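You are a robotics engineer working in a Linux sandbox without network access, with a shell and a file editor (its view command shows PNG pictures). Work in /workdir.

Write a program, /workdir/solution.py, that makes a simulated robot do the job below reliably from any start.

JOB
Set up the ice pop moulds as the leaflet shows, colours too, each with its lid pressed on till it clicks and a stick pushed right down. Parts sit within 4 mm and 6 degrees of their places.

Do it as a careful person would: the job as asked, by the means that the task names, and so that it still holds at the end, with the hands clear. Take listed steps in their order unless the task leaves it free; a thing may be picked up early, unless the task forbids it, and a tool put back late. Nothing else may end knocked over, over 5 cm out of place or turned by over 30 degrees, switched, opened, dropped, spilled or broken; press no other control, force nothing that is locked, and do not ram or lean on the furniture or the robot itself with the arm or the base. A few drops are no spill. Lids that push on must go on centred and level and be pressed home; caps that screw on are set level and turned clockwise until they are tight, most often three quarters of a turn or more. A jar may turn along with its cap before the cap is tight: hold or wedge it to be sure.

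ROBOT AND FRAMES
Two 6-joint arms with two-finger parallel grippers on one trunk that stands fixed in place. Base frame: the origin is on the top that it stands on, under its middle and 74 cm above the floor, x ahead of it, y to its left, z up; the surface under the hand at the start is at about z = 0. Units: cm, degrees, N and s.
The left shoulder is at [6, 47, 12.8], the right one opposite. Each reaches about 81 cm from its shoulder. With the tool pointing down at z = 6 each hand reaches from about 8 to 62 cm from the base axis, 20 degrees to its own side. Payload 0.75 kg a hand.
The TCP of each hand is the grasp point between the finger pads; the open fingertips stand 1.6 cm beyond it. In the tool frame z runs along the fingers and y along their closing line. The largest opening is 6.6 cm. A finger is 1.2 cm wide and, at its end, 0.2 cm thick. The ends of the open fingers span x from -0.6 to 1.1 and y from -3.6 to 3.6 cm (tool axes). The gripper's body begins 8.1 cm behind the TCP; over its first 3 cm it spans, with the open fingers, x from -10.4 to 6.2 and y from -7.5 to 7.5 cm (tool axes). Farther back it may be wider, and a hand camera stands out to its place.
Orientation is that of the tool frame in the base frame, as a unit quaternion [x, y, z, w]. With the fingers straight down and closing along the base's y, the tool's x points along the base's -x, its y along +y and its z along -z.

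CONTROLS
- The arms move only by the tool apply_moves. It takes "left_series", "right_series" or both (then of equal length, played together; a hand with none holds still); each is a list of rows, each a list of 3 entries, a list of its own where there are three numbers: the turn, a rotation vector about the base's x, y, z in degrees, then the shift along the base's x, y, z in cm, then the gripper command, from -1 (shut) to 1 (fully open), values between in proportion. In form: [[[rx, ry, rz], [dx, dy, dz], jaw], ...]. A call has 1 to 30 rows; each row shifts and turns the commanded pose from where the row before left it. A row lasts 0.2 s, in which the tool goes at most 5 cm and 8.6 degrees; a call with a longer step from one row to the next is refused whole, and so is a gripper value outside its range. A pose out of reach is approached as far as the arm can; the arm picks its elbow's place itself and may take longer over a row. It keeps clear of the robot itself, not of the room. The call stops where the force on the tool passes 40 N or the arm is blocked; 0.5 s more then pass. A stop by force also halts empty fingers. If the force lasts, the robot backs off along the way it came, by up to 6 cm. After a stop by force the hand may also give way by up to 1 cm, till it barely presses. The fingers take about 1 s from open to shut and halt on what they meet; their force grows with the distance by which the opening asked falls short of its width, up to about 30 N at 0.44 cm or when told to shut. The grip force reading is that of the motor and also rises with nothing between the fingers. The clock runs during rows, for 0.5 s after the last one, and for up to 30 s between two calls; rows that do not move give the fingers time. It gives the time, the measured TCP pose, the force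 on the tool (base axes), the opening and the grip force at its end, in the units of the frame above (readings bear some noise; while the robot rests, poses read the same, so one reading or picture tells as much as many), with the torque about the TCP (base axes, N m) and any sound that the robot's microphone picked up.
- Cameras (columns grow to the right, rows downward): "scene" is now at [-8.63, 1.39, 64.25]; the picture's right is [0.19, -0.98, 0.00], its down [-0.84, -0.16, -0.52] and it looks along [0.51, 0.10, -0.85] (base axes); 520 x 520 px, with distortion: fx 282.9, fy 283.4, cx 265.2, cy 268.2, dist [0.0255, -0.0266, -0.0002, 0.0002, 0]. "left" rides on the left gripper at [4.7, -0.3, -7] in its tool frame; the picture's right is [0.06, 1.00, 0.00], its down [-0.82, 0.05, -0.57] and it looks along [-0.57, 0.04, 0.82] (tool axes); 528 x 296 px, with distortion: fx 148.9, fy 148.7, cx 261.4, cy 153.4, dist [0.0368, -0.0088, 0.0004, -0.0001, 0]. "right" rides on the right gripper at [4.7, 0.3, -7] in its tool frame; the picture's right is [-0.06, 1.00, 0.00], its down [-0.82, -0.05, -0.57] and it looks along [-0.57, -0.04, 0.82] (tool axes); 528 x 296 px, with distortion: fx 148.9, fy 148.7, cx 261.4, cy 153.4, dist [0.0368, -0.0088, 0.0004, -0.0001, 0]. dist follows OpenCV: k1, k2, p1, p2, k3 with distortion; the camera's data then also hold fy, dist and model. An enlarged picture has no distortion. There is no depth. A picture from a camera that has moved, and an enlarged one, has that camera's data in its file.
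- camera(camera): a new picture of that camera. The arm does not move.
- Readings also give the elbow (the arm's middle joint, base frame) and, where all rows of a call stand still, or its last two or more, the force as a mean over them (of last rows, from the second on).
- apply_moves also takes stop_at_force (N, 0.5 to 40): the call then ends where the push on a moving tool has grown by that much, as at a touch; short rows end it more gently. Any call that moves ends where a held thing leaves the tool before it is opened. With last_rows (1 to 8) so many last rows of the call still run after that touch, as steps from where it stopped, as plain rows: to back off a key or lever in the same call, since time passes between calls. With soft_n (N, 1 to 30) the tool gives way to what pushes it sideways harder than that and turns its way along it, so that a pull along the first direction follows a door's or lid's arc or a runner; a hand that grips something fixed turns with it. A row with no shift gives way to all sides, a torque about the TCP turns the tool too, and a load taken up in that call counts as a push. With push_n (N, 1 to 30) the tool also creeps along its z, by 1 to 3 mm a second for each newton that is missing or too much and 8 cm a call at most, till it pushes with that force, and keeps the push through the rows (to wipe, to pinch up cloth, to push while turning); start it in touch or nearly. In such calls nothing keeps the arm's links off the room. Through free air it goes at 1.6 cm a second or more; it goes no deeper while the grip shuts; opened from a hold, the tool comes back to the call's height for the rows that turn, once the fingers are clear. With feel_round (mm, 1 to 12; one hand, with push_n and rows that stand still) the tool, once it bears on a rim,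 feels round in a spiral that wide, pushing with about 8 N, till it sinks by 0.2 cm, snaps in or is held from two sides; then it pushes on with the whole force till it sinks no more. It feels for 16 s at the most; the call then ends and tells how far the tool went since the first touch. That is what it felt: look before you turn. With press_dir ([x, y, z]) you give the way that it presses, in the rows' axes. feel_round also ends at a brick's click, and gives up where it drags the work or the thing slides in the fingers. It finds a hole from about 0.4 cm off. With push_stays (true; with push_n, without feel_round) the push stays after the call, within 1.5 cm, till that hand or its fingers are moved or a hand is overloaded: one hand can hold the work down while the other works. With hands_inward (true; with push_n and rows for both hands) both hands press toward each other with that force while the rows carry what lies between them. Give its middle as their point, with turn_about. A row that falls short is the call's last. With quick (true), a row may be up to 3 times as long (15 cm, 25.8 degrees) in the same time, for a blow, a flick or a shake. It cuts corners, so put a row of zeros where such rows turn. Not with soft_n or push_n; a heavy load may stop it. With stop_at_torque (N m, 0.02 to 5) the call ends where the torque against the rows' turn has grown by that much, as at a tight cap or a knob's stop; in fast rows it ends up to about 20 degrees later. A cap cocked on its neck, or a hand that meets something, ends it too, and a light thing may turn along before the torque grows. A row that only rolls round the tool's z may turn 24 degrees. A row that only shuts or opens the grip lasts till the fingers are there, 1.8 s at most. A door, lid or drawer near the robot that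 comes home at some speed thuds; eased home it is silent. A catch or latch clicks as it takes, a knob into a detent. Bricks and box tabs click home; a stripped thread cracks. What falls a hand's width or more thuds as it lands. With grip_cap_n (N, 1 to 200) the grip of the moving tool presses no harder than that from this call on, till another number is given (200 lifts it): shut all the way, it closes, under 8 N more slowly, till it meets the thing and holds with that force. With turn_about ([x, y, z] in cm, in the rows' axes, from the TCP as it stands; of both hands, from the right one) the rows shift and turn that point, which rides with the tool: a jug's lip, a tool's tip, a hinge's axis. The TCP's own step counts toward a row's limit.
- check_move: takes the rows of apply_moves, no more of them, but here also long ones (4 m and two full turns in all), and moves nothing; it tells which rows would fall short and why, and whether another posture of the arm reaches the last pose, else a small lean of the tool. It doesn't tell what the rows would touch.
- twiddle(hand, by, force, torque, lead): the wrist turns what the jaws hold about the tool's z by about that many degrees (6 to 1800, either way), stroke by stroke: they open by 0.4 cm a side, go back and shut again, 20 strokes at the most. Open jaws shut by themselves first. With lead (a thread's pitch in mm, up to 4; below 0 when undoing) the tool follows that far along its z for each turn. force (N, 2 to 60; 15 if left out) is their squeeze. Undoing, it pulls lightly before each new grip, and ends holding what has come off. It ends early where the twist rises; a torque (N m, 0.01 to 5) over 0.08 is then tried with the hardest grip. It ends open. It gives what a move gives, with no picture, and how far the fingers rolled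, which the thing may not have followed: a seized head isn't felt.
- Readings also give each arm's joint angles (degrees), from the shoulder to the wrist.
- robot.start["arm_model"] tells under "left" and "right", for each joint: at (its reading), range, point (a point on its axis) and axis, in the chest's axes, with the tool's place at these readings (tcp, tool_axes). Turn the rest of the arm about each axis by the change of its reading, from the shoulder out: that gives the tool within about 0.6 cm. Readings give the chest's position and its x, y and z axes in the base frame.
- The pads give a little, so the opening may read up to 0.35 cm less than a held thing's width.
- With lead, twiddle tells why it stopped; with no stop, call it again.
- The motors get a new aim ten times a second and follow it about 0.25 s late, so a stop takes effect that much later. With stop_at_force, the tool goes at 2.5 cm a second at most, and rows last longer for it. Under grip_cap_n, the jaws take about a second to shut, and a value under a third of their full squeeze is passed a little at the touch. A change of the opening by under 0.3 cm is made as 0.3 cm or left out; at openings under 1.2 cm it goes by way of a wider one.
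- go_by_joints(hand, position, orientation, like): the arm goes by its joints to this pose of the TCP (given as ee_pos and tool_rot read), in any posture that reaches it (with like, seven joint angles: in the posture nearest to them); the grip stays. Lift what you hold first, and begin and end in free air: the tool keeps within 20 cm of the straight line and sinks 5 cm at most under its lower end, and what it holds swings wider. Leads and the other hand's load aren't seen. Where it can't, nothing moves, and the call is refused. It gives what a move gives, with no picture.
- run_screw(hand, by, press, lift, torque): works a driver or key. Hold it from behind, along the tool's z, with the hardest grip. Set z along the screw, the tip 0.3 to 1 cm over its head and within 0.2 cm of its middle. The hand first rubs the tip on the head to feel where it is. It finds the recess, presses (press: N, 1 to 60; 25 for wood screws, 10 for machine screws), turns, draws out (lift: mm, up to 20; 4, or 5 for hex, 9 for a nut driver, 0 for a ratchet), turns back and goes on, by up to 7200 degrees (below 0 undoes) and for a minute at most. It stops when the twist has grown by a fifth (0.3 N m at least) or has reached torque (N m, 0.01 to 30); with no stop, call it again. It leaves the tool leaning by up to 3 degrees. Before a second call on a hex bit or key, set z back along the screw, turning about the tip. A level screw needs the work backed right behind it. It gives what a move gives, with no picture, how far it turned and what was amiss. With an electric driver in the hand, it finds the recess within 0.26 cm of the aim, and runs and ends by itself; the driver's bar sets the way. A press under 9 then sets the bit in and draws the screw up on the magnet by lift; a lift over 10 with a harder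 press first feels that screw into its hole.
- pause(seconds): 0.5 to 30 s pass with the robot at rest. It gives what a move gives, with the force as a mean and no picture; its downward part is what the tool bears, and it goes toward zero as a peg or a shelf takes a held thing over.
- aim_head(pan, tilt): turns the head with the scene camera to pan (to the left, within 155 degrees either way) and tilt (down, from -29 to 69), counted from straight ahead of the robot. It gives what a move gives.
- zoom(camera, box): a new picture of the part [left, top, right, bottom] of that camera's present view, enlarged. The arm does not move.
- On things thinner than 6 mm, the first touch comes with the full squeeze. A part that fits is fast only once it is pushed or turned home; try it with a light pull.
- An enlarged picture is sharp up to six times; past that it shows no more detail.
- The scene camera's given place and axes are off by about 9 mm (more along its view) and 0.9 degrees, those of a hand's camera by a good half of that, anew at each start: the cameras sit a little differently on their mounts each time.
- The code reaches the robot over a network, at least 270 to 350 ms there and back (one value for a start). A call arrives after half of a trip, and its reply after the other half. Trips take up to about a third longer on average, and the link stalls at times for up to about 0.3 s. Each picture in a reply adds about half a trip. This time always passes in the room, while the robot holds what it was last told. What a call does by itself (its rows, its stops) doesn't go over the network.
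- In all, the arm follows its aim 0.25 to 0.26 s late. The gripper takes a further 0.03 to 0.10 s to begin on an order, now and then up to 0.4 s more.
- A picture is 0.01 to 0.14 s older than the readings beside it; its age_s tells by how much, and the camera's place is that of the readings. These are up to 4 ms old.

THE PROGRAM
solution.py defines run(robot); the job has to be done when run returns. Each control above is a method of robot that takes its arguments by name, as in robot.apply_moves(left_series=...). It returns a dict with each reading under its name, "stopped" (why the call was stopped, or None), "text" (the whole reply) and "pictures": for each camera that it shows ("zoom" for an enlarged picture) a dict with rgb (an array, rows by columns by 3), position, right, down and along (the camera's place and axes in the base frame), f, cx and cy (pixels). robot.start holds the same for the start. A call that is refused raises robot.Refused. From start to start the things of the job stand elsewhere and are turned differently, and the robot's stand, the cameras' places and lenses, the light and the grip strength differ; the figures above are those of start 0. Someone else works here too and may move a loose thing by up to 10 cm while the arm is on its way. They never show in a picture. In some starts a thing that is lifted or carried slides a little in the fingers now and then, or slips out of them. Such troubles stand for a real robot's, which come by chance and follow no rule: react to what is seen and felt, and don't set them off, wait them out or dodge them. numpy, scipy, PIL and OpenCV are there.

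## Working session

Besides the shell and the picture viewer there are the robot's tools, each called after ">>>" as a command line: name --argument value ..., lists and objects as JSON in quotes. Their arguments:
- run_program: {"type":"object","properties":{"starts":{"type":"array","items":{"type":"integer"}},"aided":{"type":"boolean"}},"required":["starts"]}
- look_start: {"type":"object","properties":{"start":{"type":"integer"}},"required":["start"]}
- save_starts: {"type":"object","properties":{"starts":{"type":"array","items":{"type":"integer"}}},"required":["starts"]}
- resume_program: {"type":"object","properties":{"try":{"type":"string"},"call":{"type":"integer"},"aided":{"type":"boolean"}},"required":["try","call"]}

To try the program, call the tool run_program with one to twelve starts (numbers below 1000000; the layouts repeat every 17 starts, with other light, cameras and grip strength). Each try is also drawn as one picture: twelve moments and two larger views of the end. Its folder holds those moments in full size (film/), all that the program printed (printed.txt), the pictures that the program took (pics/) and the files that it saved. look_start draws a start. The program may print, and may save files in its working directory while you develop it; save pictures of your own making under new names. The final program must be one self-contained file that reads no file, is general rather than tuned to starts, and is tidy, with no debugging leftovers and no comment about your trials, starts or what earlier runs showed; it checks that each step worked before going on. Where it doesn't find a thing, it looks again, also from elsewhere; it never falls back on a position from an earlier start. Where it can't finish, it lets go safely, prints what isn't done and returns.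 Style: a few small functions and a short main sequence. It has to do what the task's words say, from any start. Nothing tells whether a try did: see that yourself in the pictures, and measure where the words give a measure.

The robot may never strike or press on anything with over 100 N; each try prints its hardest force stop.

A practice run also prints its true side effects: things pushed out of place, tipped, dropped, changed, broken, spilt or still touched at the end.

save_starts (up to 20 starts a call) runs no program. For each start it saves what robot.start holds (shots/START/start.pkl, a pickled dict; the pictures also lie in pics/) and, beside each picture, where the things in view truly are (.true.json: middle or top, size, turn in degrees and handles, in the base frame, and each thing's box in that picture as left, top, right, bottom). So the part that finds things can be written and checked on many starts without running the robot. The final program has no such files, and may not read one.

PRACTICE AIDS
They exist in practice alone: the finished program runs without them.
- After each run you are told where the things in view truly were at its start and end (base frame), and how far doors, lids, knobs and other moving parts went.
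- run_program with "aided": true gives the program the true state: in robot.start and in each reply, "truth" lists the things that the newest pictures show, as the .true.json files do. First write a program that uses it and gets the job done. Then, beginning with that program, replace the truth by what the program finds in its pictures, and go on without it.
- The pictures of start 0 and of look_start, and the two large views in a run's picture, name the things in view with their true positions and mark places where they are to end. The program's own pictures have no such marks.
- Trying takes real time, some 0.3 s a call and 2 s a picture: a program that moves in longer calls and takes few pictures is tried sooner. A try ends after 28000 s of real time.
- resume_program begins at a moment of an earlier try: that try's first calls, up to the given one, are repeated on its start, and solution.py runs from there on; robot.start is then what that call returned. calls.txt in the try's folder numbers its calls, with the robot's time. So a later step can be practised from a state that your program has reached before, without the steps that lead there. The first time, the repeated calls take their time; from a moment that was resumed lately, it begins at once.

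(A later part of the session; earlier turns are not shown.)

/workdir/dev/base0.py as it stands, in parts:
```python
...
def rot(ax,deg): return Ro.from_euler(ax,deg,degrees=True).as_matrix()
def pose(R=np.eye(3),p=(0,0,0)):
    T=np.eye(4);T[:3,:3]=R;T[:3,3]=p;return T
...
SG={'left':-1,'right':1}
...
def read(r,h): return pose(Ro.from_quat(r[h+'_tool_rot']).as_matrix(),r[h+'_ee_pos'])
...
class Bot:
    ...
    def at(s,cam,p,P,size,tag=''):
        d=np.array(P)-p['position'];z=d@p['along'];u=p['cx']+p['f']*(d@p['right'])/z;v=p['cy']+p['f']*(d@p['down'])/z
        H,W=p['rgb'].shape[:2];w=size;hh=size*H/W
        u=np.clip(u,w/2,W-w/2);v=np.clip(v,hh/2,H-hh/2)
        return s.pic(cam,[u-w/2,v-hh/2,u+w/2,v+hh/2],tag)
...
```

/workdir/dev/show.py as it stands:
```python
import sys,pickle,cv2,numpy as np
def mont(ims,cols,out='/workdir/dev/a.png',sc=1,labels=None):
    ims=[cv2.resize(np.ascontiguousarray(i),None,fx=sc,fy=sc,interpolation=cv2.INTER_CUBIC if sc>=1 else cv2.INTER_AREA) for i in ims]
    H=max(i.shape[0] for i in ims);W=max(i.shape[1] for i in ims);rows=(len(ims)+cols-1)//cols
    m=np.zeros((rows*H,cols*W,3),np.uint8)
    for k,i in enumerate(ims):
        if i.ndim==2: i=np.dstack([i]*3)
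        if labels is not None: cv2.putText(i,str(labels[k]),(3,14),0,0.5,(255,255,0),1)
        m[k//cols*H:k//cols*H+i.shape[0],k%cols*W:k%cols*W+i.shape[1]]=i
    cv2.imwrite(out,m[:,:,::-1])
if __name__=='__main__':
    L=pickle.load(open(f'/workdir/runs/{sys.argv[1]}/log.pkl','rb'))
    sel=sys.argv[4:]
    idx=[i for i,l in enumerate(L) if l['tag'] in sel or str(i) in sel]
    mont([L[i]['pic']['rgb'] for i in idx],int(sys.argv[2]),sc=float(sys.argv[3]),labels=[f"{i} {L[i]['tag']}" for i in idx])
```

View /workdir/dev/b.png

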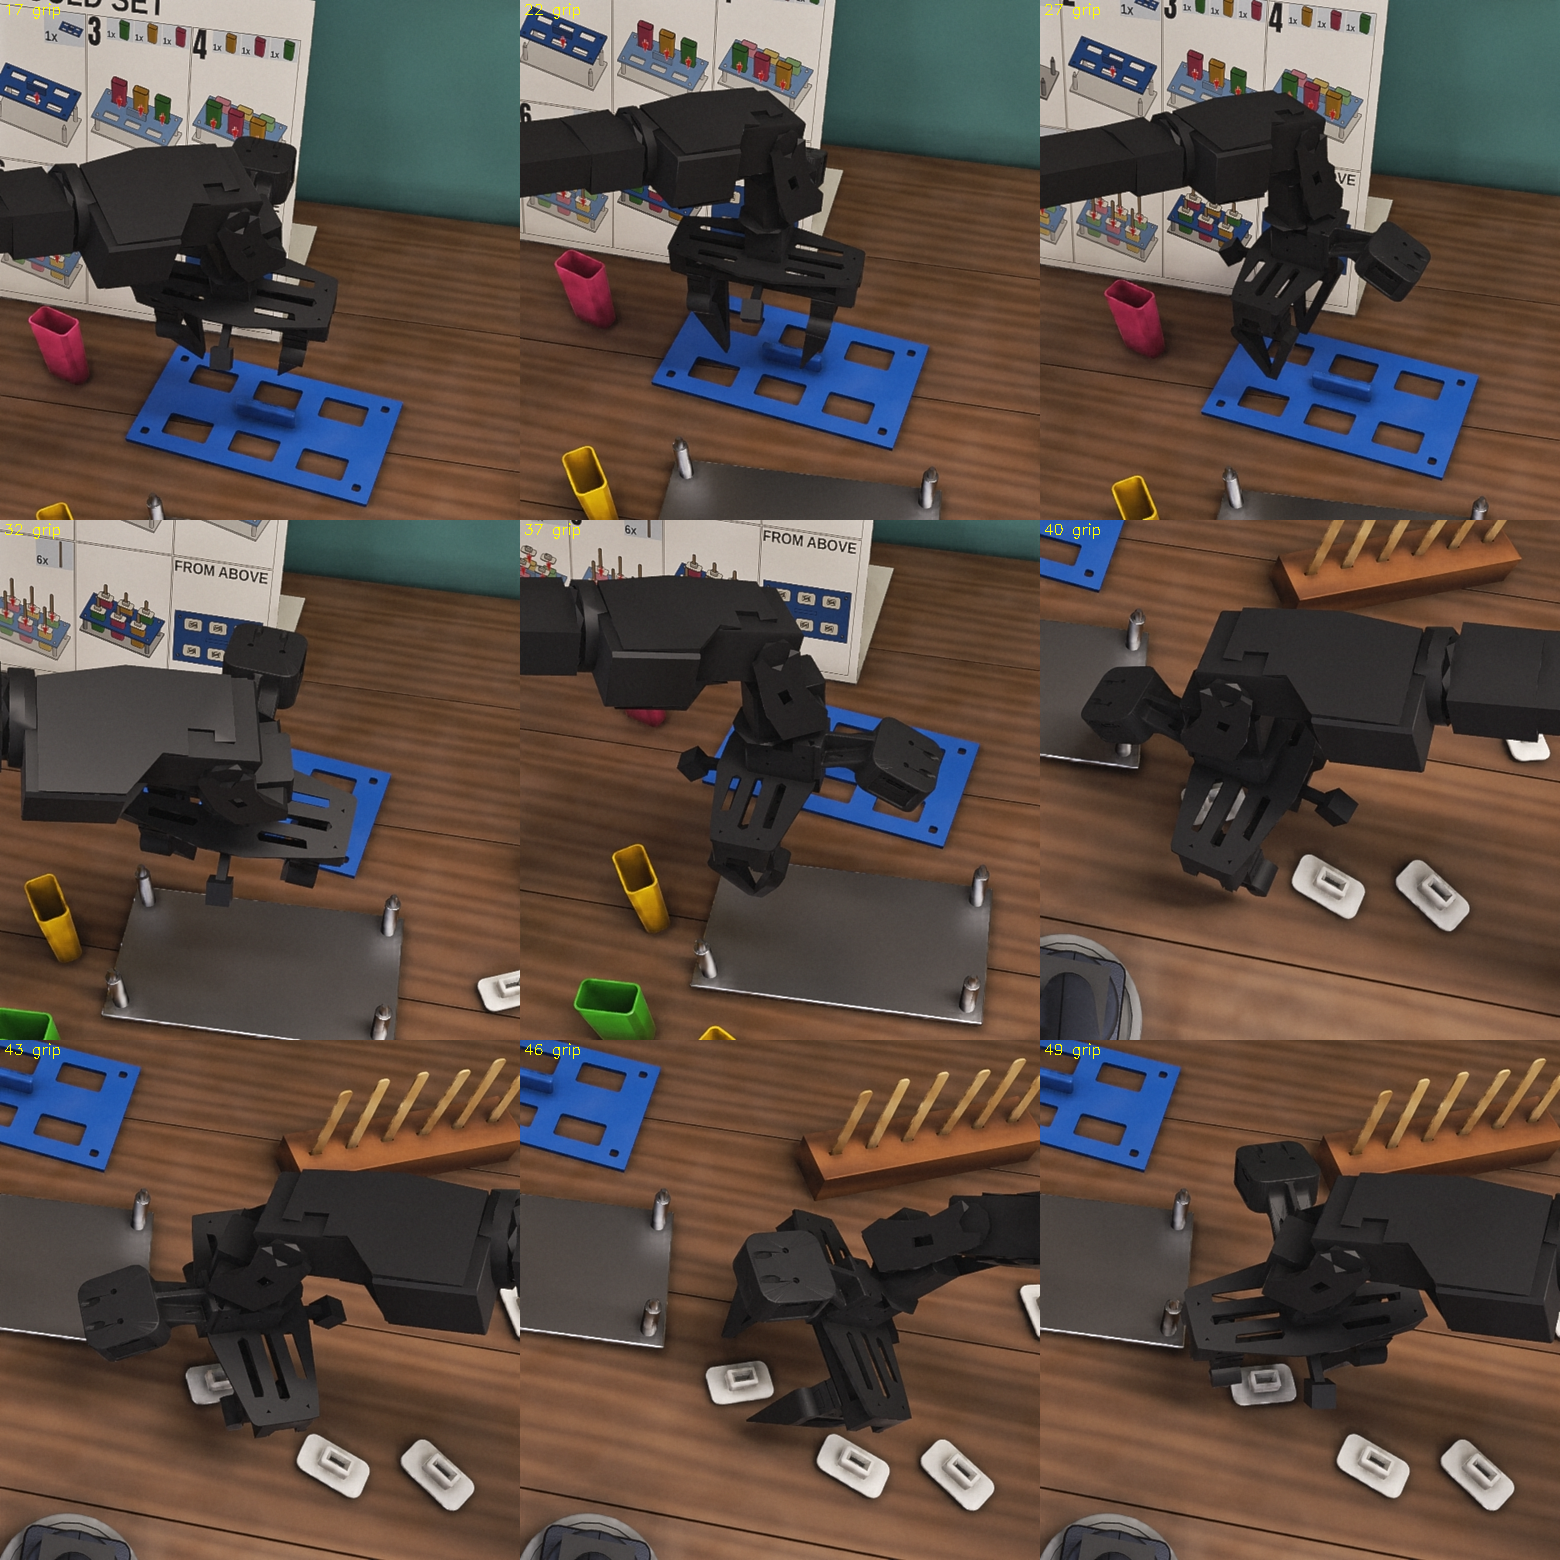

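View /workdir/dev/a.png

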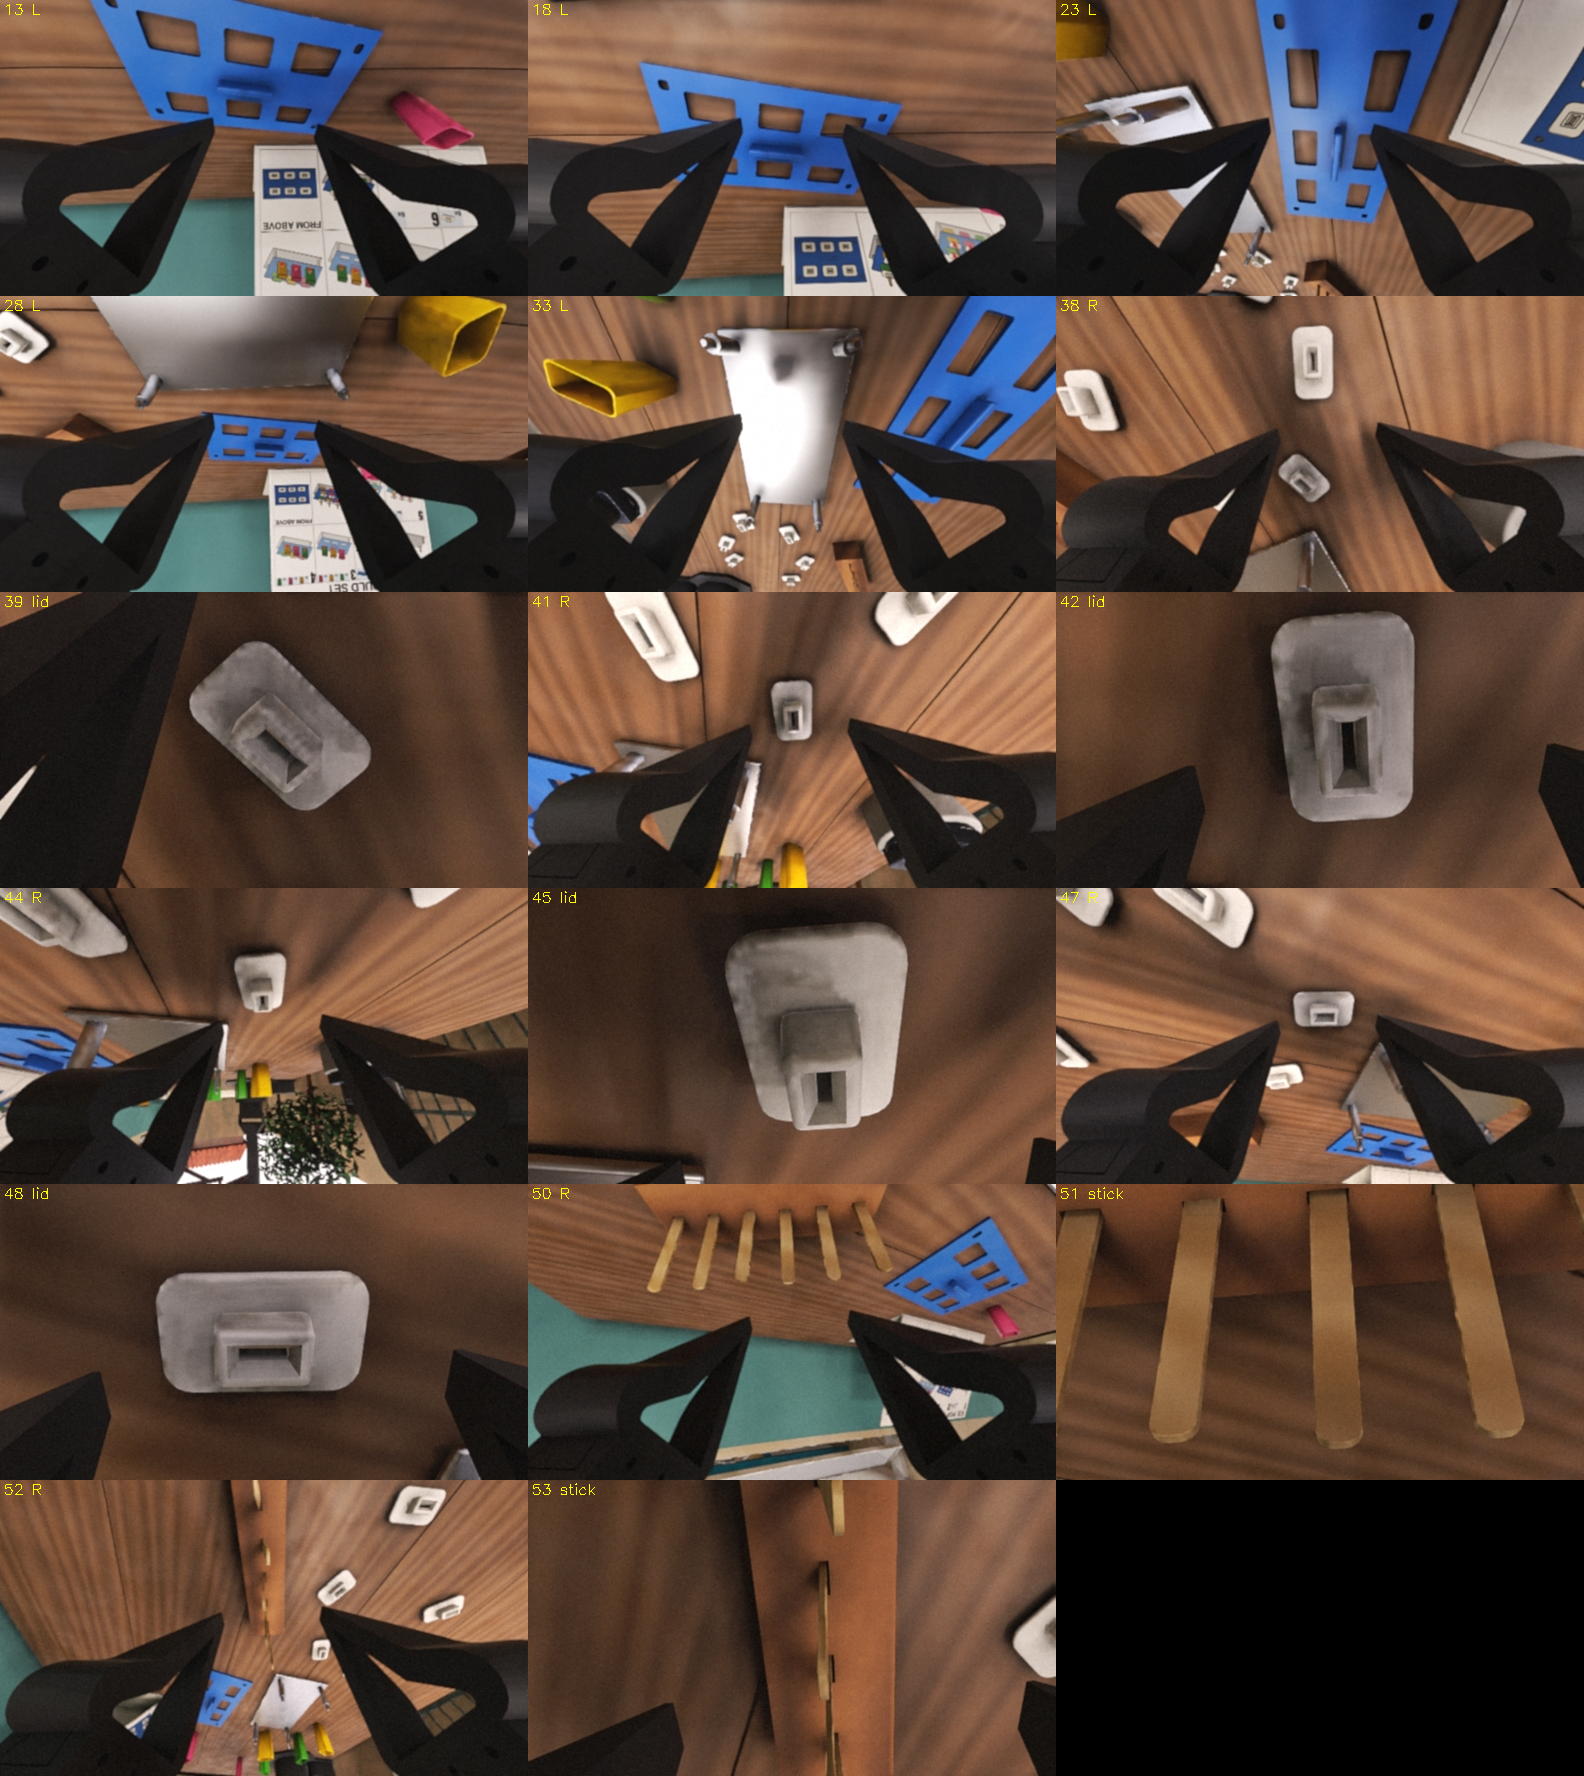

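```bash
cd /workdir; python3 - <<'E'
import pickle,cv2,numpy as np,json
def proj(p,P):
    d=np.array(P)-p['position'];z=d@p['along'];return int(round(p['cx']+p['f']*(d@p['right'])/z)),int(round(p['cy']+p['f']*(d@p['down'])/z))
ims=[]
for i in range(17):
    s=pickle.load(open(f'shots/{i}/start.pkl','rb'))
    out=[]
    for c in('scene','left','right'):
        im=s['pictures'][c]['rgb']; hsv=cv2.cvtColor(im.astype(np.float32)/255,cv2.COLOR_RGB2HSV)
        m=(hsv[...,0]>5)&(hsv[...,0]<38)&(hsv[...,1]>.3)&(hsv[...,2]>.2)
        t=np.median(im[m],0)
        w=(hsv[...,1]<.22)&(hsv[...,2]>.55)
        d=im[270:290,60:100] if c!='scene' else im[480:510,255:265]
        out.append(f"{c[0]} tab{t.astype(int)} wh{np.median(im[w],0).astype(int) if w.sum() else 0} dk{np.median(d.reshape(-1,3),0).astype(int)}")
    print(i,' | '.join(out))
    ims+=[s['pictures']['left']['rgb'],s['pictures']['right']['rgb']]
import sys; sys.path.insert(0,'dev'); from show import mont
mont(ims[2:26],4,sc=.72)
E
```

```text
0 s tab[121  81  61] wh[194 189 185] dk[33 33 37] | l tab[137  96  72] wh[224 215 208] dk[27 26 25] | r tab[144  97  69] wh[207 192 183] dk[22 21 18]
1 s tab[118  79  59] wh[167 169 162] dk[33 36 44] | l tab[136  97  67] wh[234 231 222] dk[24 24 22] | r tab[141 100  66] wh[198 194 184] dk[100 162 159]
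2 s tab[108  67  51] wh[173 168 160] dk[46 46 52] | l tab[127  90  67] wh[208 200 193] dk[28 26 27] | r tab[158 114  83] wh[237 231 226] dk[23 22 22]
3 s tab[93 67 47] wh[142 146 147] dk[30 31 33] | l tab[143  98  65] wh[254 250 239] dk[27 25 25] | r tab[113  79  53] wh[181 179 172] dk[ 73 125 124]
4 s tab[130  78  54] wh[184 170 159] dk[162  84  70] | l tab[135  90  61] wh[216 209 201] dk[26 25 23] | r tab[158 105  67] wh[220 206 187] dk[25 24 21]
5 s tab[155 100  69] wh[212 200 179] dk[57 56 61] | l tab[141  96  68] wh[244 234 223] dk[21 19 18] | r tab[145  97  67] wh[220 206 192] dk[20 18 16]
6 s tab[125  82  61] wh[195 188 182] dk[158  93  81] | l tab[134  98  73] wh[212 206 200] dk[32 31 31] | r tab[153 115  82] wh[213 211 202] dk[106 168 162]
7 s tab[142  93  67] wh[187 179 161] dk[80 82 92] | l tab[136 100  71] wh[216 218 218] dk[30 31 30] | r tab[172 128  88] wh[232 229 226] dk[128 191 190]
8 s tab[121  76  56] wh[193 181 169] dk[40 36 41] | l tab[140  99  71] wh[216 209 198] dk[23 22 21] | r tab[174 119  85] wh[253 252 245] dk[25 25 25]
9 s tab[115  79  59] wh[182 183 182] dk[151  90  79] | l tab[118  89  67] wh[193 197 196] dk[20 22 22] | r tab[150 109  79] wh[196 192 186] dk[17 17 16]
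10 s tab[107  71  52] wh[155 158 153] dk[43 44 46] | l tab[122  87  58] wh[207 204 196] dk[22 22 23] | r tab[141  97  63] wh[200 190 178] dk[21 21 21]
11 s tab[105  79  61] wh[175 191 196] dk[46 53 61] | l tab[148 104  73] wh[229 218 204] dk[31 30 28] | r tab[139 101  72] wh[215 212 202] dk[19 20 19]
12 s tab[115  69  52] wh[173 159 149] dk[45 43 48] | l tab[103  71  53] wh[191 177 167] dk[17 15 14] | r tab[130  93  67] wh[210 204 192] dk[ 86 136 127]
13 s tab[130  84  62] wh[199 197 191] dk[31 33 36] | l tab[127  87  57] wh[214 205 194] dk[22 22 20] | r tab[139 102  69] wh[192 192 179] dk[23 26 25]
14 s tab[121  77  56] wh[169 159 156] dk[53 50 57] | l tab[127  86  59] wh[241 229 218] dk[30 28 27] | r tab[131  90  64] wh[201 193 191] dk[64 94 94]
15 s tab[138  78  58] wh[198 180 168] dk[41 38 42] | l tab[144  99  69] wh[223 216 208] dk[27 27 26] | r tab[117  84  59] wh[200 203 197] dk[22 24 26]
16 s tab[120  71  51] wh[177 171 158] dk[62 61 66] | l tab[132  95  67] wh[206 203 190] dk[27 26 24] | r tab[146 103  70] wh[210 202 188] dk[20 20 18]
```

View /workdir/dev/a.png

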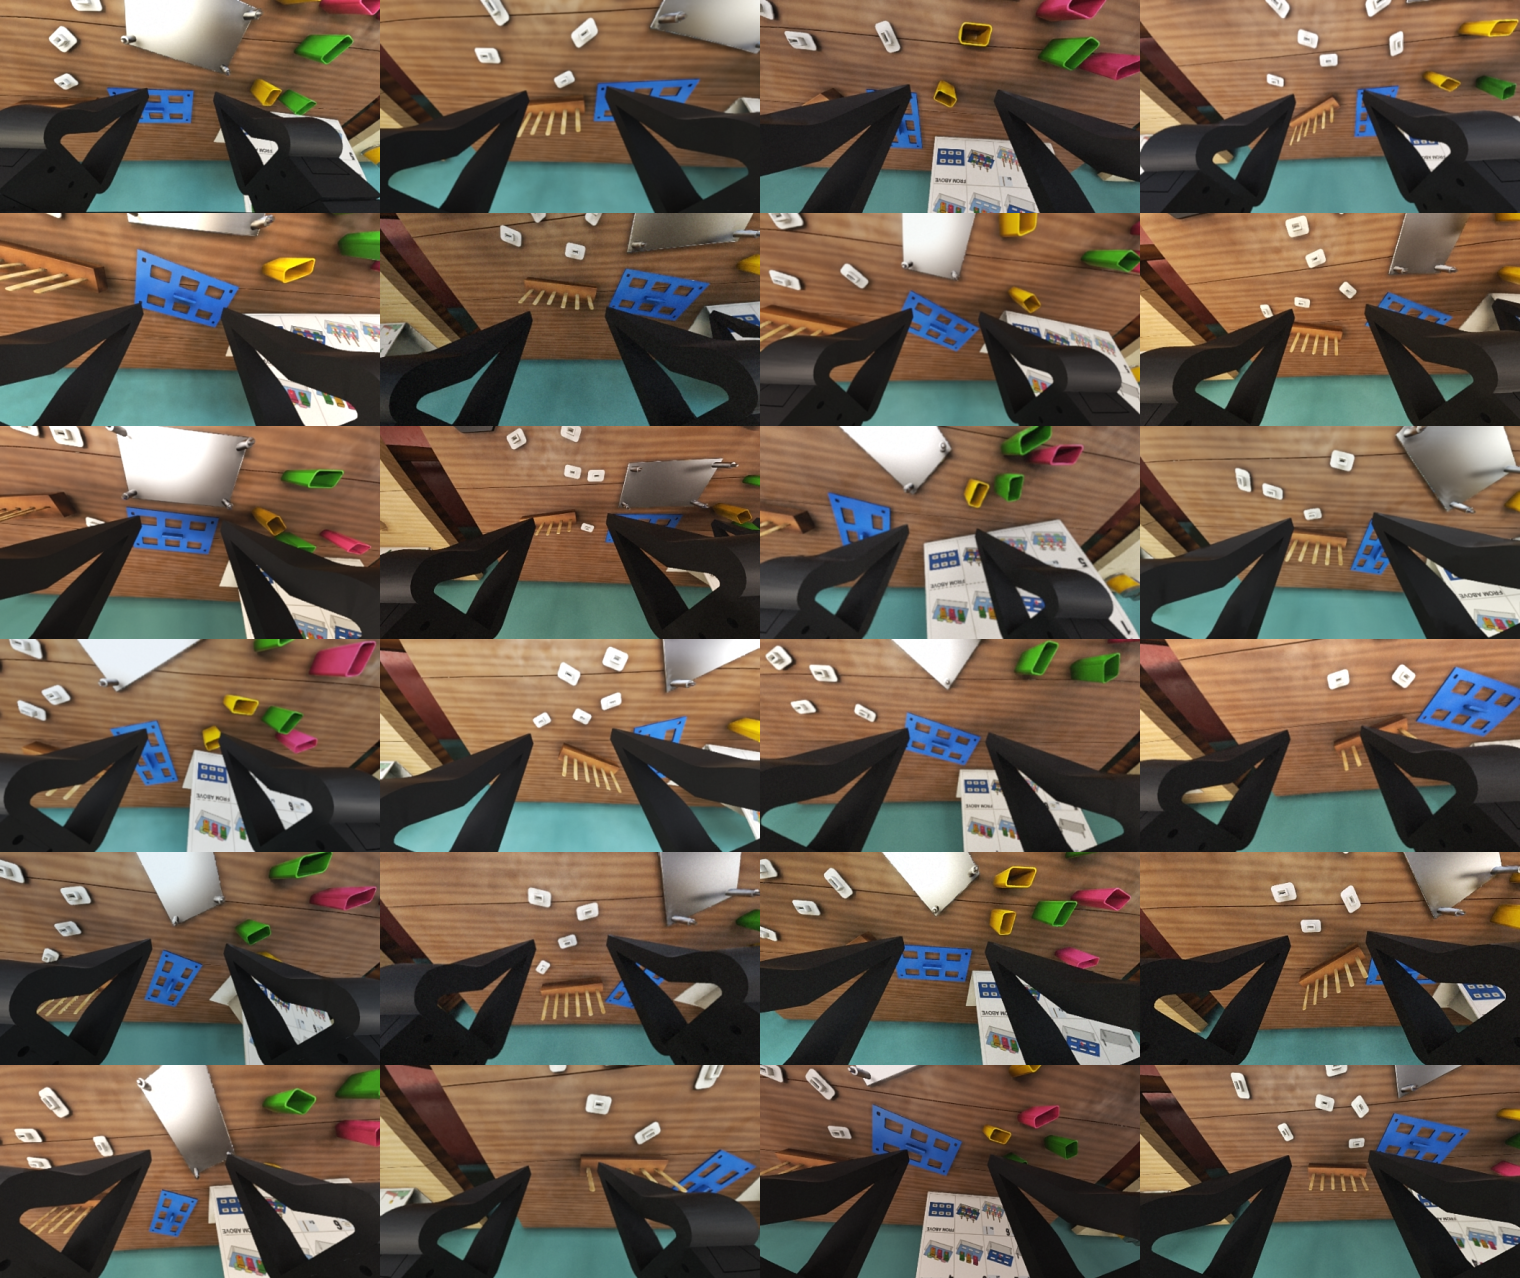

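```bash
cd /workdir; python3 - <<'E'
import pickle,numpy as np,sys
sys.path.insert(0,'dev'); from base0 import *
np.set_printoptions(precision=2,suppress=True,linewidth=200)
for i in range(17):
    s=pickle.load(open(f'shots/{i}/start.pkl','rb'))
    o=[]
    for h in SG:
        p=s['pictures'][h];T=read(s,h);C=pose(np.array([p['right'],p['down'],p['along']]).T,p['position']);X=np.linalg.inv(T)@C
        o.append(f"{h[0]} f{p['f']:.0f} {p['rgb'].shape[:2]} {X[:3,3]} {X[:3,2]} k{p['dist'][0]:.2f}")
    p=s['pictures']['scene']
    print(i,*o,f"sc f{p['f']:.0f} {p['position']} {s['head pan, tilt']}",np.array(s['arm_model']['left']['point'][1]),s['chest position'][2])
E
cat > dev/vis.py <<'E'
import numpy as np, cv2
from scipy.spatial.transform import Rotation
from scipy.ndimage import gaussian_filter1d
from base0 import *
inv=np.linalg.inv
def put(T,P): return P@T[:3,:3].T+T[:3,3]
def unit(v): return v/np.maximum(np.linalg.norm(v,axis=-1,keepdims=True),1e-9)
def twist(x): return pose(Rotation.from_rotvec(x[3:],degrees=True).as_matrix(),x[:3])
def untwist(T): return np.r_[T[:3,3],Rotation.from_matrix(T[:3,:3]).as_rotvec(degrees=True)]
def ring(a,b,r,z,at=(0,0),k=4):
    t=np.radians(np.concatenate([np.linspace(q,q+90,k) if r else [q] for q in (0,90,180,270)]))
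    sx,sy=np.repeat([[1,-1,-1,1],[1,1,-1,-1]],len(t)//4,axis=1)
    return np.c_[sx*(a/2-r)+r*np.cos(t)+at[0],sy*(b/2-r)+r*np.sin(t)+at[1],np.full(len(t),z)]
def loft(lo,hi,hole=False):
    """edges: start,end,normal,normal"""
    side=unit(np.cross(np.roll(lo,-1,0)-lo,hi-lo))*(-1 if hole else 1);up=np.tile([0,0,1.],(len(lo),1))
    E=[np.stack([lo,np.roll(lo,-1,0),side,-up],1),np.stack([hi,np.roll(hi,-1,0),side,up],1)]
    if not hole: E.append(np.stack([lo,hi,side,np.roll(side,1,0)],1))
    return np.concatenate(E)
class View:
    def __init__(s,p):
        s.rgb=p['rgb'].astype(np.float32);s.f=np.array([p['f'],p.get('fy',p['f'])]);s.c=np.array([p['cx'],p['cy']]);s.dist=p.get('dist',np.zeros(5))
        U,_,V=np.linalg.svd(np.array([p['right'],p['down'],p['along']]).T);s.T=pose(U@V,p['position']);s.size=np.array(s.rgb.shape[1::-1])
    def pix(s,Q):
        x=Q[...,:2]/np.maximum(Q[...,2:],.1);r2=np.minimum((x*x).sum(-1,keepdims=True),5);k1,k2,p1,p2,_=s.dist
        x=x*(1+k1*r2+k2*r2*r2+2*(x@[p2,p1])[...,None])+r2*[p2,p1]
        return x*s.f+s.c
def step(x,lo,hi): return np.clip((x-lo)/(hi-lo),0,1)
def like(rgb,c):
    hsv=cv2.cvtColor(rgb/255,cv2.COLOR_RGB2HSV);h,s,v=hsv[...,0],hsv[...,1],hsv[...,2]
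    if c=='white': return step(s,.36,.2)*step(v,.14,.28)
    if c=='black': return step(v,.33,.15)*step(s*v,.12,.06)
    h0,w0,w1,s0,s1={'blue':(215,18,45,.2,.5),'pink':(341,12,28,.3,.5),'green':(110,30,60,.25,.5),'yellow':(46,9,19,.55,.75),'wood':(38,6,15,.2,.35)}[c]
    return step(abs((h-h0+180)%360-180),w1,w0)*step(s,s0,s1)*step(v,.04,.12)
def outline(edges,M,view,gap=5):
    """silhouette samples in body frame; M body->camera"""
    eye=inv(M)[:3,3];A,B,N1,N2=edges.transpose(1,0,2)
    k=((eye-A)*N1).sum(1)*((eye-A)*N2).sum(1)<0;A,B,N=A[k],B[k],(N1+N2)[k]
    n=np.clip(np.linalg.norm(view.pix(put(M,A))-view.pix(put(M,B)),axis=1)/gap,0,200);cum=np.cumsum(n)
    t=np.arange(.5,cum[-1]);i=np.searchsorted(cum,t);f=((cum[i]-t)/n[i])[:,None]
    P=A[i]*f+B[i]*(1-f);O=unit(np.cross(P-eye,B[i]-A[i]));O*=np.sign((O*N[i]).sum(1))[:,None]
    Q=put(M,P);u=view.pix(Q);d=unit(view.pix(put(M,P+.01*unit(B[i]-A[i])))-u)[:,::-1]*[1,-1]
    d*=np.sign((d*(view.pix(put(M,P+.01*O))-u)).sum(1))[:,None]
    k=(Q[:,2]>1)&(u>3).all(1)&(u<view.size-4).all(1)
    return P[k],u[k],d[k]
def seek(view,u,d,colour,reach):
    t=np.arange(-reach-4,reach+4.5,1,dtype=np.float32);xy=(u[:,None]+d[:,None]*t[:,None]).astype(np.float32);side=(d[:,None,::-1]*[1.2,-1.2]).astype(np.float32)
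    prof=sum(cv2.remap(view.rgb,xy+k*side,None,cv2.INTER_LINEAR,borderMode=cv2.BORDER_REPLICATE) for k in(-1,0,1))/3
    L=like(prof,colour);g=np.linalg.norm(gaussian_filter1d(prof,.9,axis=1,order=1),axis=2)
    c=np.clip((L[:,:-8]+L[:,1:-7]+L[:,2:-6]-L[:,6:-2]-L[:,7:-1]-L[:,8:])/3,0,1)
    g0,gm,gp=g[:,4:-4],g[:,3:-5],g[:,5:-3]
    sc=c*np.sqrt(g0)*((g0>=gm)&(g0>gp))*(1-.3*(t[4:-4]/reach)**2)
    j=sc.argmax(1);i=np.arange(len(u));g0,gm,gp=g0[i,j],gm[i,j],gp[i,j]
    off=t[4:-4][j]+np.clip((gp-gm)/(2*(2*g0-gm-gp)+1e-6),-.5,.5)
    return off,(c[i,j]>.25)&(g0>2)&(sc[i,j]>0)
def draw(view,items,sc=2):
    im=cv2.resize(view.rgb.astype(np.uint8),None,fx=sc,fy=sc,interpolation=cv2.INTER_CUBIC)
    for u,col in items:
        for x,y in u: cv2.circle(im,(int(round(((x+.5)*sc-.5)*16)),int(round(((y+.5)*sc-.5)*16))),14,col,-1,cv2.LINE_AA,4)
    return im
E
cat > dev/cal1.py <<'E'
import pickle,sys
from vis import *
from show import mont
from scipy.optimize import least_squares
np.set_printoptions(precision=3,suppress=True,linewidth=200)
L=pickle.load(open('../runs/007_start0/log.pkl','rb'))
def holder(m):
    t,px,py,a,b,r,qx,qy,c,cr=m
    E=[loft(ring(24,13,0,0),ring(24,13,0,t))]
    for y in(-1,1):
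        for x in(-1,0,1): E.append(loft(ring(a,b,r,0,(x*px,y*py)),ring(a,b,r,t,(x*px,y*py)),True))
        for x in(-1,1): E.append(loft(ring(c,c,cr,0,(x*qx,y*qy)),ring(c,c,cr,t,(x*qx,y*qy)),True))
    return np.concatenate(E)
def planes(edges,M,view,gap):
    pass
def calib(model,m,views,Ms,colour,reaches,free,group=None,prior=None,gap=4):
    m=np.array(m,float);free=np.array(free)
    group=group or list(range(len(views)))
    for reach in reaches:
        E=model(m);obs=[]
        for v,g in zip(views,group):
            M=Ms[g];P,u,d=outline(E,M,v,gap)
            if len(P)==0: continue
            off,ok=seek(v,u,d,colour,reach)
            P,u,d,off=P[ok],u[ok],d[ok],off[ok]
            A,B=E[:,0],E[:,1];D=B-A;tt=np.clip(((P[:,None]-A)*D).sum(2)/((D*D).sum(1)+1e-12),0,1);i=np.linalg.norm(A+tt[...,None]*D-P[:,None],axis=2).argmin(1)
            obs.append((v,g,i,tt[np.arange(len(P)),i][:,None],u+d*off[:,None],d))
        fr=free if reach<=4 else free[:0]
        def res(x):
            mm=m.copy();mm[fr]+=x[:len(fr)];E=model(mm);X=x[len(fr):].reshape(-1,6)
            return np.concatenate([((v.pix(put(Ms[g]@twist(X[g]),E[i,0]*(1-t)+E[i,1]*t))-w)*d).sum(1) for v,g,i,t,w,d in obs]+[x[:len(fr)]*.5,X.ravel()*.05])
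        r=least_squares(res,np.zeros(len(fr)+6*len(Ms)),loss='cauchy',f_scale=max(.4,reach/6),max_nfev=15)
        m[fr]+=r.x[:len(fr)];Ms=[M@twist(x) for M,x in zip(Ms,r.x[len(fr):].reshape(-1,6))]
    print('m',m,'mad',np.median(abs(r.fun)),len(r.fun))
    return m,Ms,obs
if __name__=='__main__':
    TH=pose(rot('z',-98),[44.2,13.5,0])
    idx=[1,2,3,11];views=[View(L[i]['pic']) for i in idx]
    m=[.4,6.3,3.2,4.8,2.9,.3,10.7,5.2,1.,.3]
    m,Ms,obs=calib(holder,m,views,[inv(views[0].T)@TH],'blue',[30,20,10,4,4,3,3],range(10),[0]*4)
    print(untwist(inv(views[0].T)@TH@inv(Ms[0])))
    mont([draw(v,[(outline(holder(m),Ms[0],v)[1],(255,255,0))],1) for v in views[2:]],2)
    for k in (13,18,23):
        vs=[View(L[i]['pic']) for i in range(k,k+4)]
        _,M,_=calib(holder,m,vs[:1],[inv(vs[0].T)@TH],'blue',[16,12,8,5,3],[])
        mm,M2,_=calib(holder,m,vs[1:],M,'blue',[6,4,3,3],range(10),[0]*3)
        print(k,untwist(inv(vs[0].T)@TH@inv(M[0])),untwist(inv(vs[0].T)@TH@inv(M2[0])))
E
cd dev; sed -i 's/free=np.array(free)/free=np.array(free,int)/' cal1.py; time python3 cal1.py
```

```text
0 l f149 (296, 528) [ 4.84 -0.31 -6.91] [-0.57  0.04  0.82] k0.04 r f149 (296, 528) [ 4.69  0.27 -7.02] [-0.57 -0.03  0.82] k0.04 sc f283 [-8.63  1.39 64.25] [10.7, 58.5] [ 6. 47.  0.] 12.79
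1 l f149 (296, 528) [ 4.4  -0.35 -6.49] [-0.57  0.03  0.82] k0.04 r f149 (296, 528) [ 4.72  0.3  -7.02] [-0.57 -0.03  0.82] k0.04 sc f266 [-8.5   1.02 64.3 ] [7.7, 58.0] [ 6. 47.  0.] 12.82
2 l f149 (296, 528) [ 4.7  -0.17 -6.91] [-0.57  0.03  0.82] k0.04 r f149 (296, 528) [ 4.72  0.29 -7.02] [-0.57 -0.03  0.82] k0.04 sc f264 [-9.15  0.46 63.66] [3.8, 63.2] [ 6. 47.  0.] 12.8
3 l f149 (296, 528) [ 4.8  -0.35 -6.92] [-0.57  0.03  0.82] k0.04 r f149 (296, 528) [ 4.7   0.31 -6.97] [-0.57 -0.04  0.82] k0.04 sc f262 [-8.    0.69 64.82] [4.9, 54.3] [ 6. 47.  0.] 12.81
4 l f149 (296, 528) [ 4.78 -0.21 -6.92] [-0.57  0.04  0.82] k0.04 r f149 (296, 528) [ 4.74  0.24 -6.99] [-0.57 -0.03  0.82] k0.04 sc f261 [-7.92  0.96 64.94] [6.8, 53.4] [ 6. 47.  0.] 12.8
5 l f149 (296, 528) [ 4.81 -0.33 -6.9 ] [-0.57  0.03  0.82] k0.04 r f149 (296, 528) [ 4.67  0.29 -7.02] [-0.57 -0.03  0.82] k0.04 sc f289 [-8.51  0.41 64.24] [3.1, 58.5] [ 6. 47.  0.] 12.81
6 l f149 (296, 528) [ 4.62 -0.21 -6.88] [-0.57  0.03  0.82] k0.04 r f149 (296, 528) [ 4.75  0.24 -6.99] [-0.57 -0.03  0.82] k0.04 sc f272 [-8.81  2.64 64.4 ] [20.1, 57.3] [ 6. 47.  0.] 12.8
7 l f149 (296, 528) [ 4.66 -0.23 -6.91] [-0.57  0.03  0.82] k0.04 r f149 (296, 528) [ 4.77  0.28 -7.01] [-0.57 -0.03  0.82] k0.04 sc f287 [-8.56 -0.38 64.2 ] [-2.9, 58.9] [ 6. 47.  0.] 12.79
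8 l f149 (296, 528) [ 4.65 -0.32 -6.93] [-0.57  0.03  0.82] k0.04 r f149 (296, 528) [ 4.76  0.29 -6.99] [-0.57 -0.04  0.82] k0.04 sc f290 [-8.78  1.08 64.05] [8.5, 60.0] [ 6. 47.  0.] 12.81
9 l f149 (296, 528) [ 4.68 -0.17 -6.9 ] [-0.58  0.03  0.82] k0.04 r f149 (296, 528) [ 4.77  0.27 -7.  ] [-0.58 -0.03  0.82] k0.04 sc f270 [-8.34  2.45 64.83] [17.8, 54.2] [ 6. 47.  0.] 12.79
10 l f149 (296, 528) [ 4.83 -0.33 -6.85] [-0.57  0.03  0.82] k0.04 r f149 (296, 528) [ 4.84  0.27 -6.87] [-0.57 -0.03  0.82] k0.04 sc f263 [-7.75  0.52 64.79] [3.6, 53.3] [ 6. 47.  0.] 12.81
11 l f149 (296, 528) [ 4.83 -0.29 -6.93] [-0.57  0.03  0.82] k0.04 r f149 (296, 528) [ 4.7   0.26 -6.99] [-0.58 -0.04  0.82] k0.04 sc f271 [-7.99 -0.04 64.79] [-0.3, 54.5] [ 6. 47.  0.] 12.81
12 l f149 (296, 528) [ 4.83 -0.3  -6.89] [-0.57  0.03  0.82] k0.04 r f149 (296, 528) [ 4.69  0.27 -7.  ] [-0.57 -0.04  0.82] k0.04 sc f276 [-8.55 -0.73 64.23] [-5.6, 58.6] [ 6. 47.  0.] 12.8
13 l f149 (296, 528) [ 4.81 -0.38 -6.9 ] [-0.57  0.03  0.82] k0.04 r f149 (296, 528) [ 4.7   0.27 -6.98] [-0.57 -0.03  0.82] k0.04 sc f274 [-9.2   0.29 63.61] [2.5, 63.6] [ 6. 47.  0.] 12.79
14 l f149 (296, 528) [ 4.8  -0.25 -6.88] [-0.57  0.03  0.82] k0.04 r f149 (296, 528) [ 4.71  0.21 -6.98] [-0.57 -0.04  0.82] k0.04 sc f265 [-7.52  0.51 65.4 ] [3.4, 50.2] [ 6. 47.  0.] 12.81
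15 l f149 (296, 528) [ 4.63 -0.33 -6.91] [-0.57  0.04  0.82] k0.04 r f149 (296, 528) [ 4.75  0.33 -6.98] [-0.57 -0.03  0.82] k0.04 sc f273 [-9.22  1.77 63.78] [14.6, 62.2] [ 6. 47.  0.] 12.81
16 l f149 (296, 528) [ 4.8  -0.32 -6.91] [-0.57  0.03  0.82] k0.04 r f149 (296, 528) [ 4.7   0.29 -7.01] [-0.57 -0.03  0.82] k0.04 sc f261 [-9.04 -2.55 64.15] [-20.1, 59.2] [ 6. 47.  0.] 12.82
m [ 0.41   6.802  3.379  4.656  2.581  0.394 10.602  4.971  0.772  0.254] mad 0.12377030956597813 2511
[ 0.848 -0.127  0.554  0.288 -0.165 -0.056]
m [ 0.41   6.802  3.379  4.656  2.581  0.394 10.602  4.971  0.772  0.254] mad 0.3525166977569953 343
m [ 0.583  6.838  3.411  4.644  2.73   0.349 10.619  5.023  0.889  0.289] mad 0.266628505108971 1153
13 [0.662 0.987 0.711 2.767 1.135 3.597] [0.651 0.981 0.492 2.281 1.028 3.651]
m [ 0.41   6.802  3.379  4.656  2.581  0.394 10.602  4.971  0.772  0.254] mad 0.2216072300394001 295
m [ 0.766  6.863  3.347  4.708  2.946  0.376 10.681  4.992  1.002  0.213] mad 0.19155820296344758 842
18 [0.609 1.197 0.226 3.118 0.514 3.574] [ 0.589  1.407 -0.078  3.332  0.511  3.534]
m [ 0.41   6.802  3.379  4.656  2.581  0.394 10.602  4.971  0.772  0.254] mad 0.15117818536446198 329
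m [ 0.024  6.78   3.398  4.545  2.657  0.295 10.582  4.992  0.816  0.244] mad 0.0918389014597343 780
23 [ 0.761 -0.127 -0.656  2.1   -4.424 -0.072] [ 0.792 -0.257 -0.315  2.189 -4.418 -0.065]
real	0m6.917s
user	0m11.723s
sys	0m0.228s
```

View /workdir/dev/a.png

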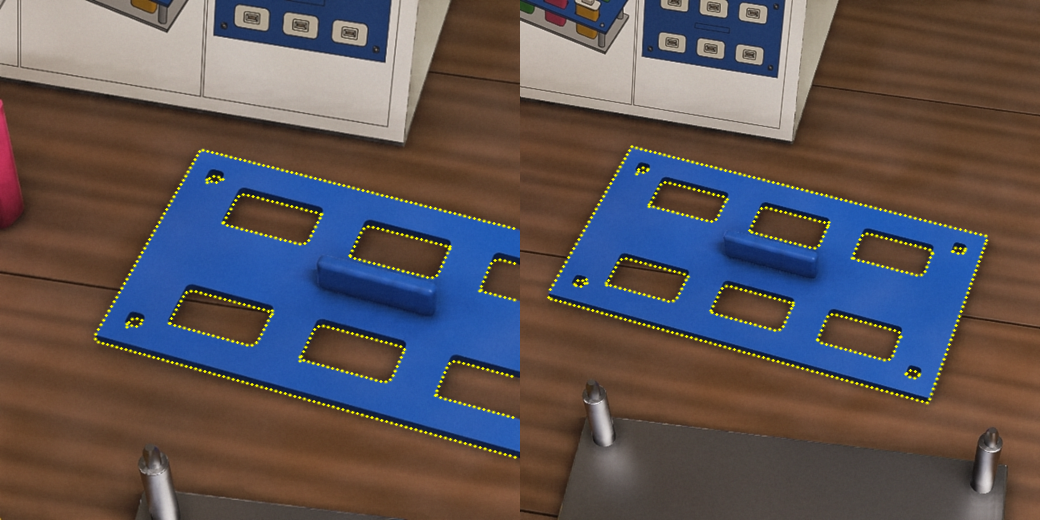

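```bash
cd /workdir/dev; cat > cal2.py <<'E'
from cal1 import *
def holder2(m):
    E=holder(m); return E[E[:,0,2]+E[:,1,2]>1.9*m[0]]
TH=pose(rot('z',-98),[44.2,13.5,0])
views=[View(L[i]['pic']) for i in [1,2,3,11]]
mh=[.4,6.8,3.4,4.65,2.6,.4,10.6,5.,.8,.25]
m,Ms,obs=calib(holder2,mh,views,[inv(views[0].T)@TH],'blue',[30,20,10,4,4,3,3],range(1,10),[0]*4)
CAM=TH@inv(Ms[0]); print(untwist(inv(views[0].T)@CAM))
for k in (13,18,23):
    vs=[View(L[i]['pic']) for i in range(k,k+4)]
    _,M,_=calib(holder2,mh,vs[:1],[inv(vs[0].T)@TH],'blue',[16,12,8,5,3],[])
    mm,M2,_=calib(holder2,mh,vs[1:],M,'blue',[6,4,3,3],range(1,10),[0]*3)
    print(k,untwist(inv(vs[0].T)@TH@inv(M[0])),untwist(inv(vs[0].T)@TH@inv(M2[0])))
def mould(m):
    a,b,r,c,d,e=m
    return loft(ring(c,d,e,0),ring(a,b,r,7.2))
ims=[]
TS=[pose(rot('z',94),[13.6,24.5,0]),pose(rot('z',37),[24.6,26.2,0])]
for i,T,c in ((7,TS[0],'green'),(8,TS[1],'yellow')):
    v=View(L[i]['pic']); m0=[4.5,2.6,.5,4.2,2.3,.4]
    ims.append(draw(v,[(outline(mould(m0),inv(CAM)@T,v)[1],(0,255,255))],2)[250:850,200:900])
def lid(m):
    a,b,r,z0,z1,c,d,e=m
    return np.concatenate([loft(ring(a,b,r,z0),ring(a,b,r,z1)),loft(ring(c,d,e,z1),ring(c,d,e,2.1))])
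ml=[4.7,2.9,.6,.6,.8,2,1.2,.15]
v=View(L[9]['pic']);ims.append(draw(v,[(outline(lid(ml),inv(CAM)@pose(rot('z',109),[17.6,-9.1,0]),v)[1],(0,255,255))],2)[250:850,200:900])
v=View(L[6]['pic']);TT=pose(rot('z',-88),[25.3,9.3,0])
st=np.concatenate([loft(ring(24,13,0,0),ring(24,13,0,.4))]+[loft(ring(w,w,w/2,z0,(x,y)),ring(w2,w2,w2/2,z1,(x,y))) for x in(-10.6,10.6) for y in(-5,5) for w,w2,z0,z1 in((1.3,1.3,.4,4.8),(.7,.7,4.8,5.6),(.7,.1,5.6,6.1))])
ims.append(draw(v,[(outline(st,inv(CAM)@TT,v,3)[1],(0,255,255))],2)[100:700,100:800])
mont(ims,2)
E
python3 cal2.py
```

```text
m [ 0.4    6.8    3.397  4.572  2.666  0.316 10.596  4.998  0.825  0.28 ] mad 0.10173672119473832 1254
[ 0.346  0.333  0.649  0.596  0.16  -0.091]
m [ 0.4   6.8   3.4   4.65  2.6   0.4  10.6   5.    0.8   0.25] mad 0.059776274992709454 201
m [ 0.4    6.786  3.391  4.532  2.641  0.291 10.581  4.99   0.798  0.273] mad 0.10355368652496695 682
13 [0.696 0.983 0.723 2.723 0.964 3.687] [0.66  0.941 0.706 2.582 0.94  3.708]
m [ 0.4   6.8   3.4   4.65  2.6   0.4  10.6   5.    0.8   0.25] mad 0.06421740194723867 151
m [ 0.4    6.779  3.391  4.516  2.655  0.288 10.583  4.992  0.804  0.242] mad 0.10282523856125833 356
18 [0.549 1.248 0.266 3.22  0.656 3.541] [0.558 1.22  0.248 3.088 0.568 3.496]
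m [ 0.4   6.8   3.4   4.65  2.6   0.4  10.6   5.    0.8   0.25] mad 0.10630773871219315 218
m [ 0.4    6.78   3.389  4.546  2.639  0.297 10.596  5.006  0.848  0.273] mad 0.08317676916524475 482
23 [ 0.768 -0.071 -0.635  2.193 -4.452 -0.106] [ 0.783 -0.037 -0.622  2.209 -4.427 -0.084]
```

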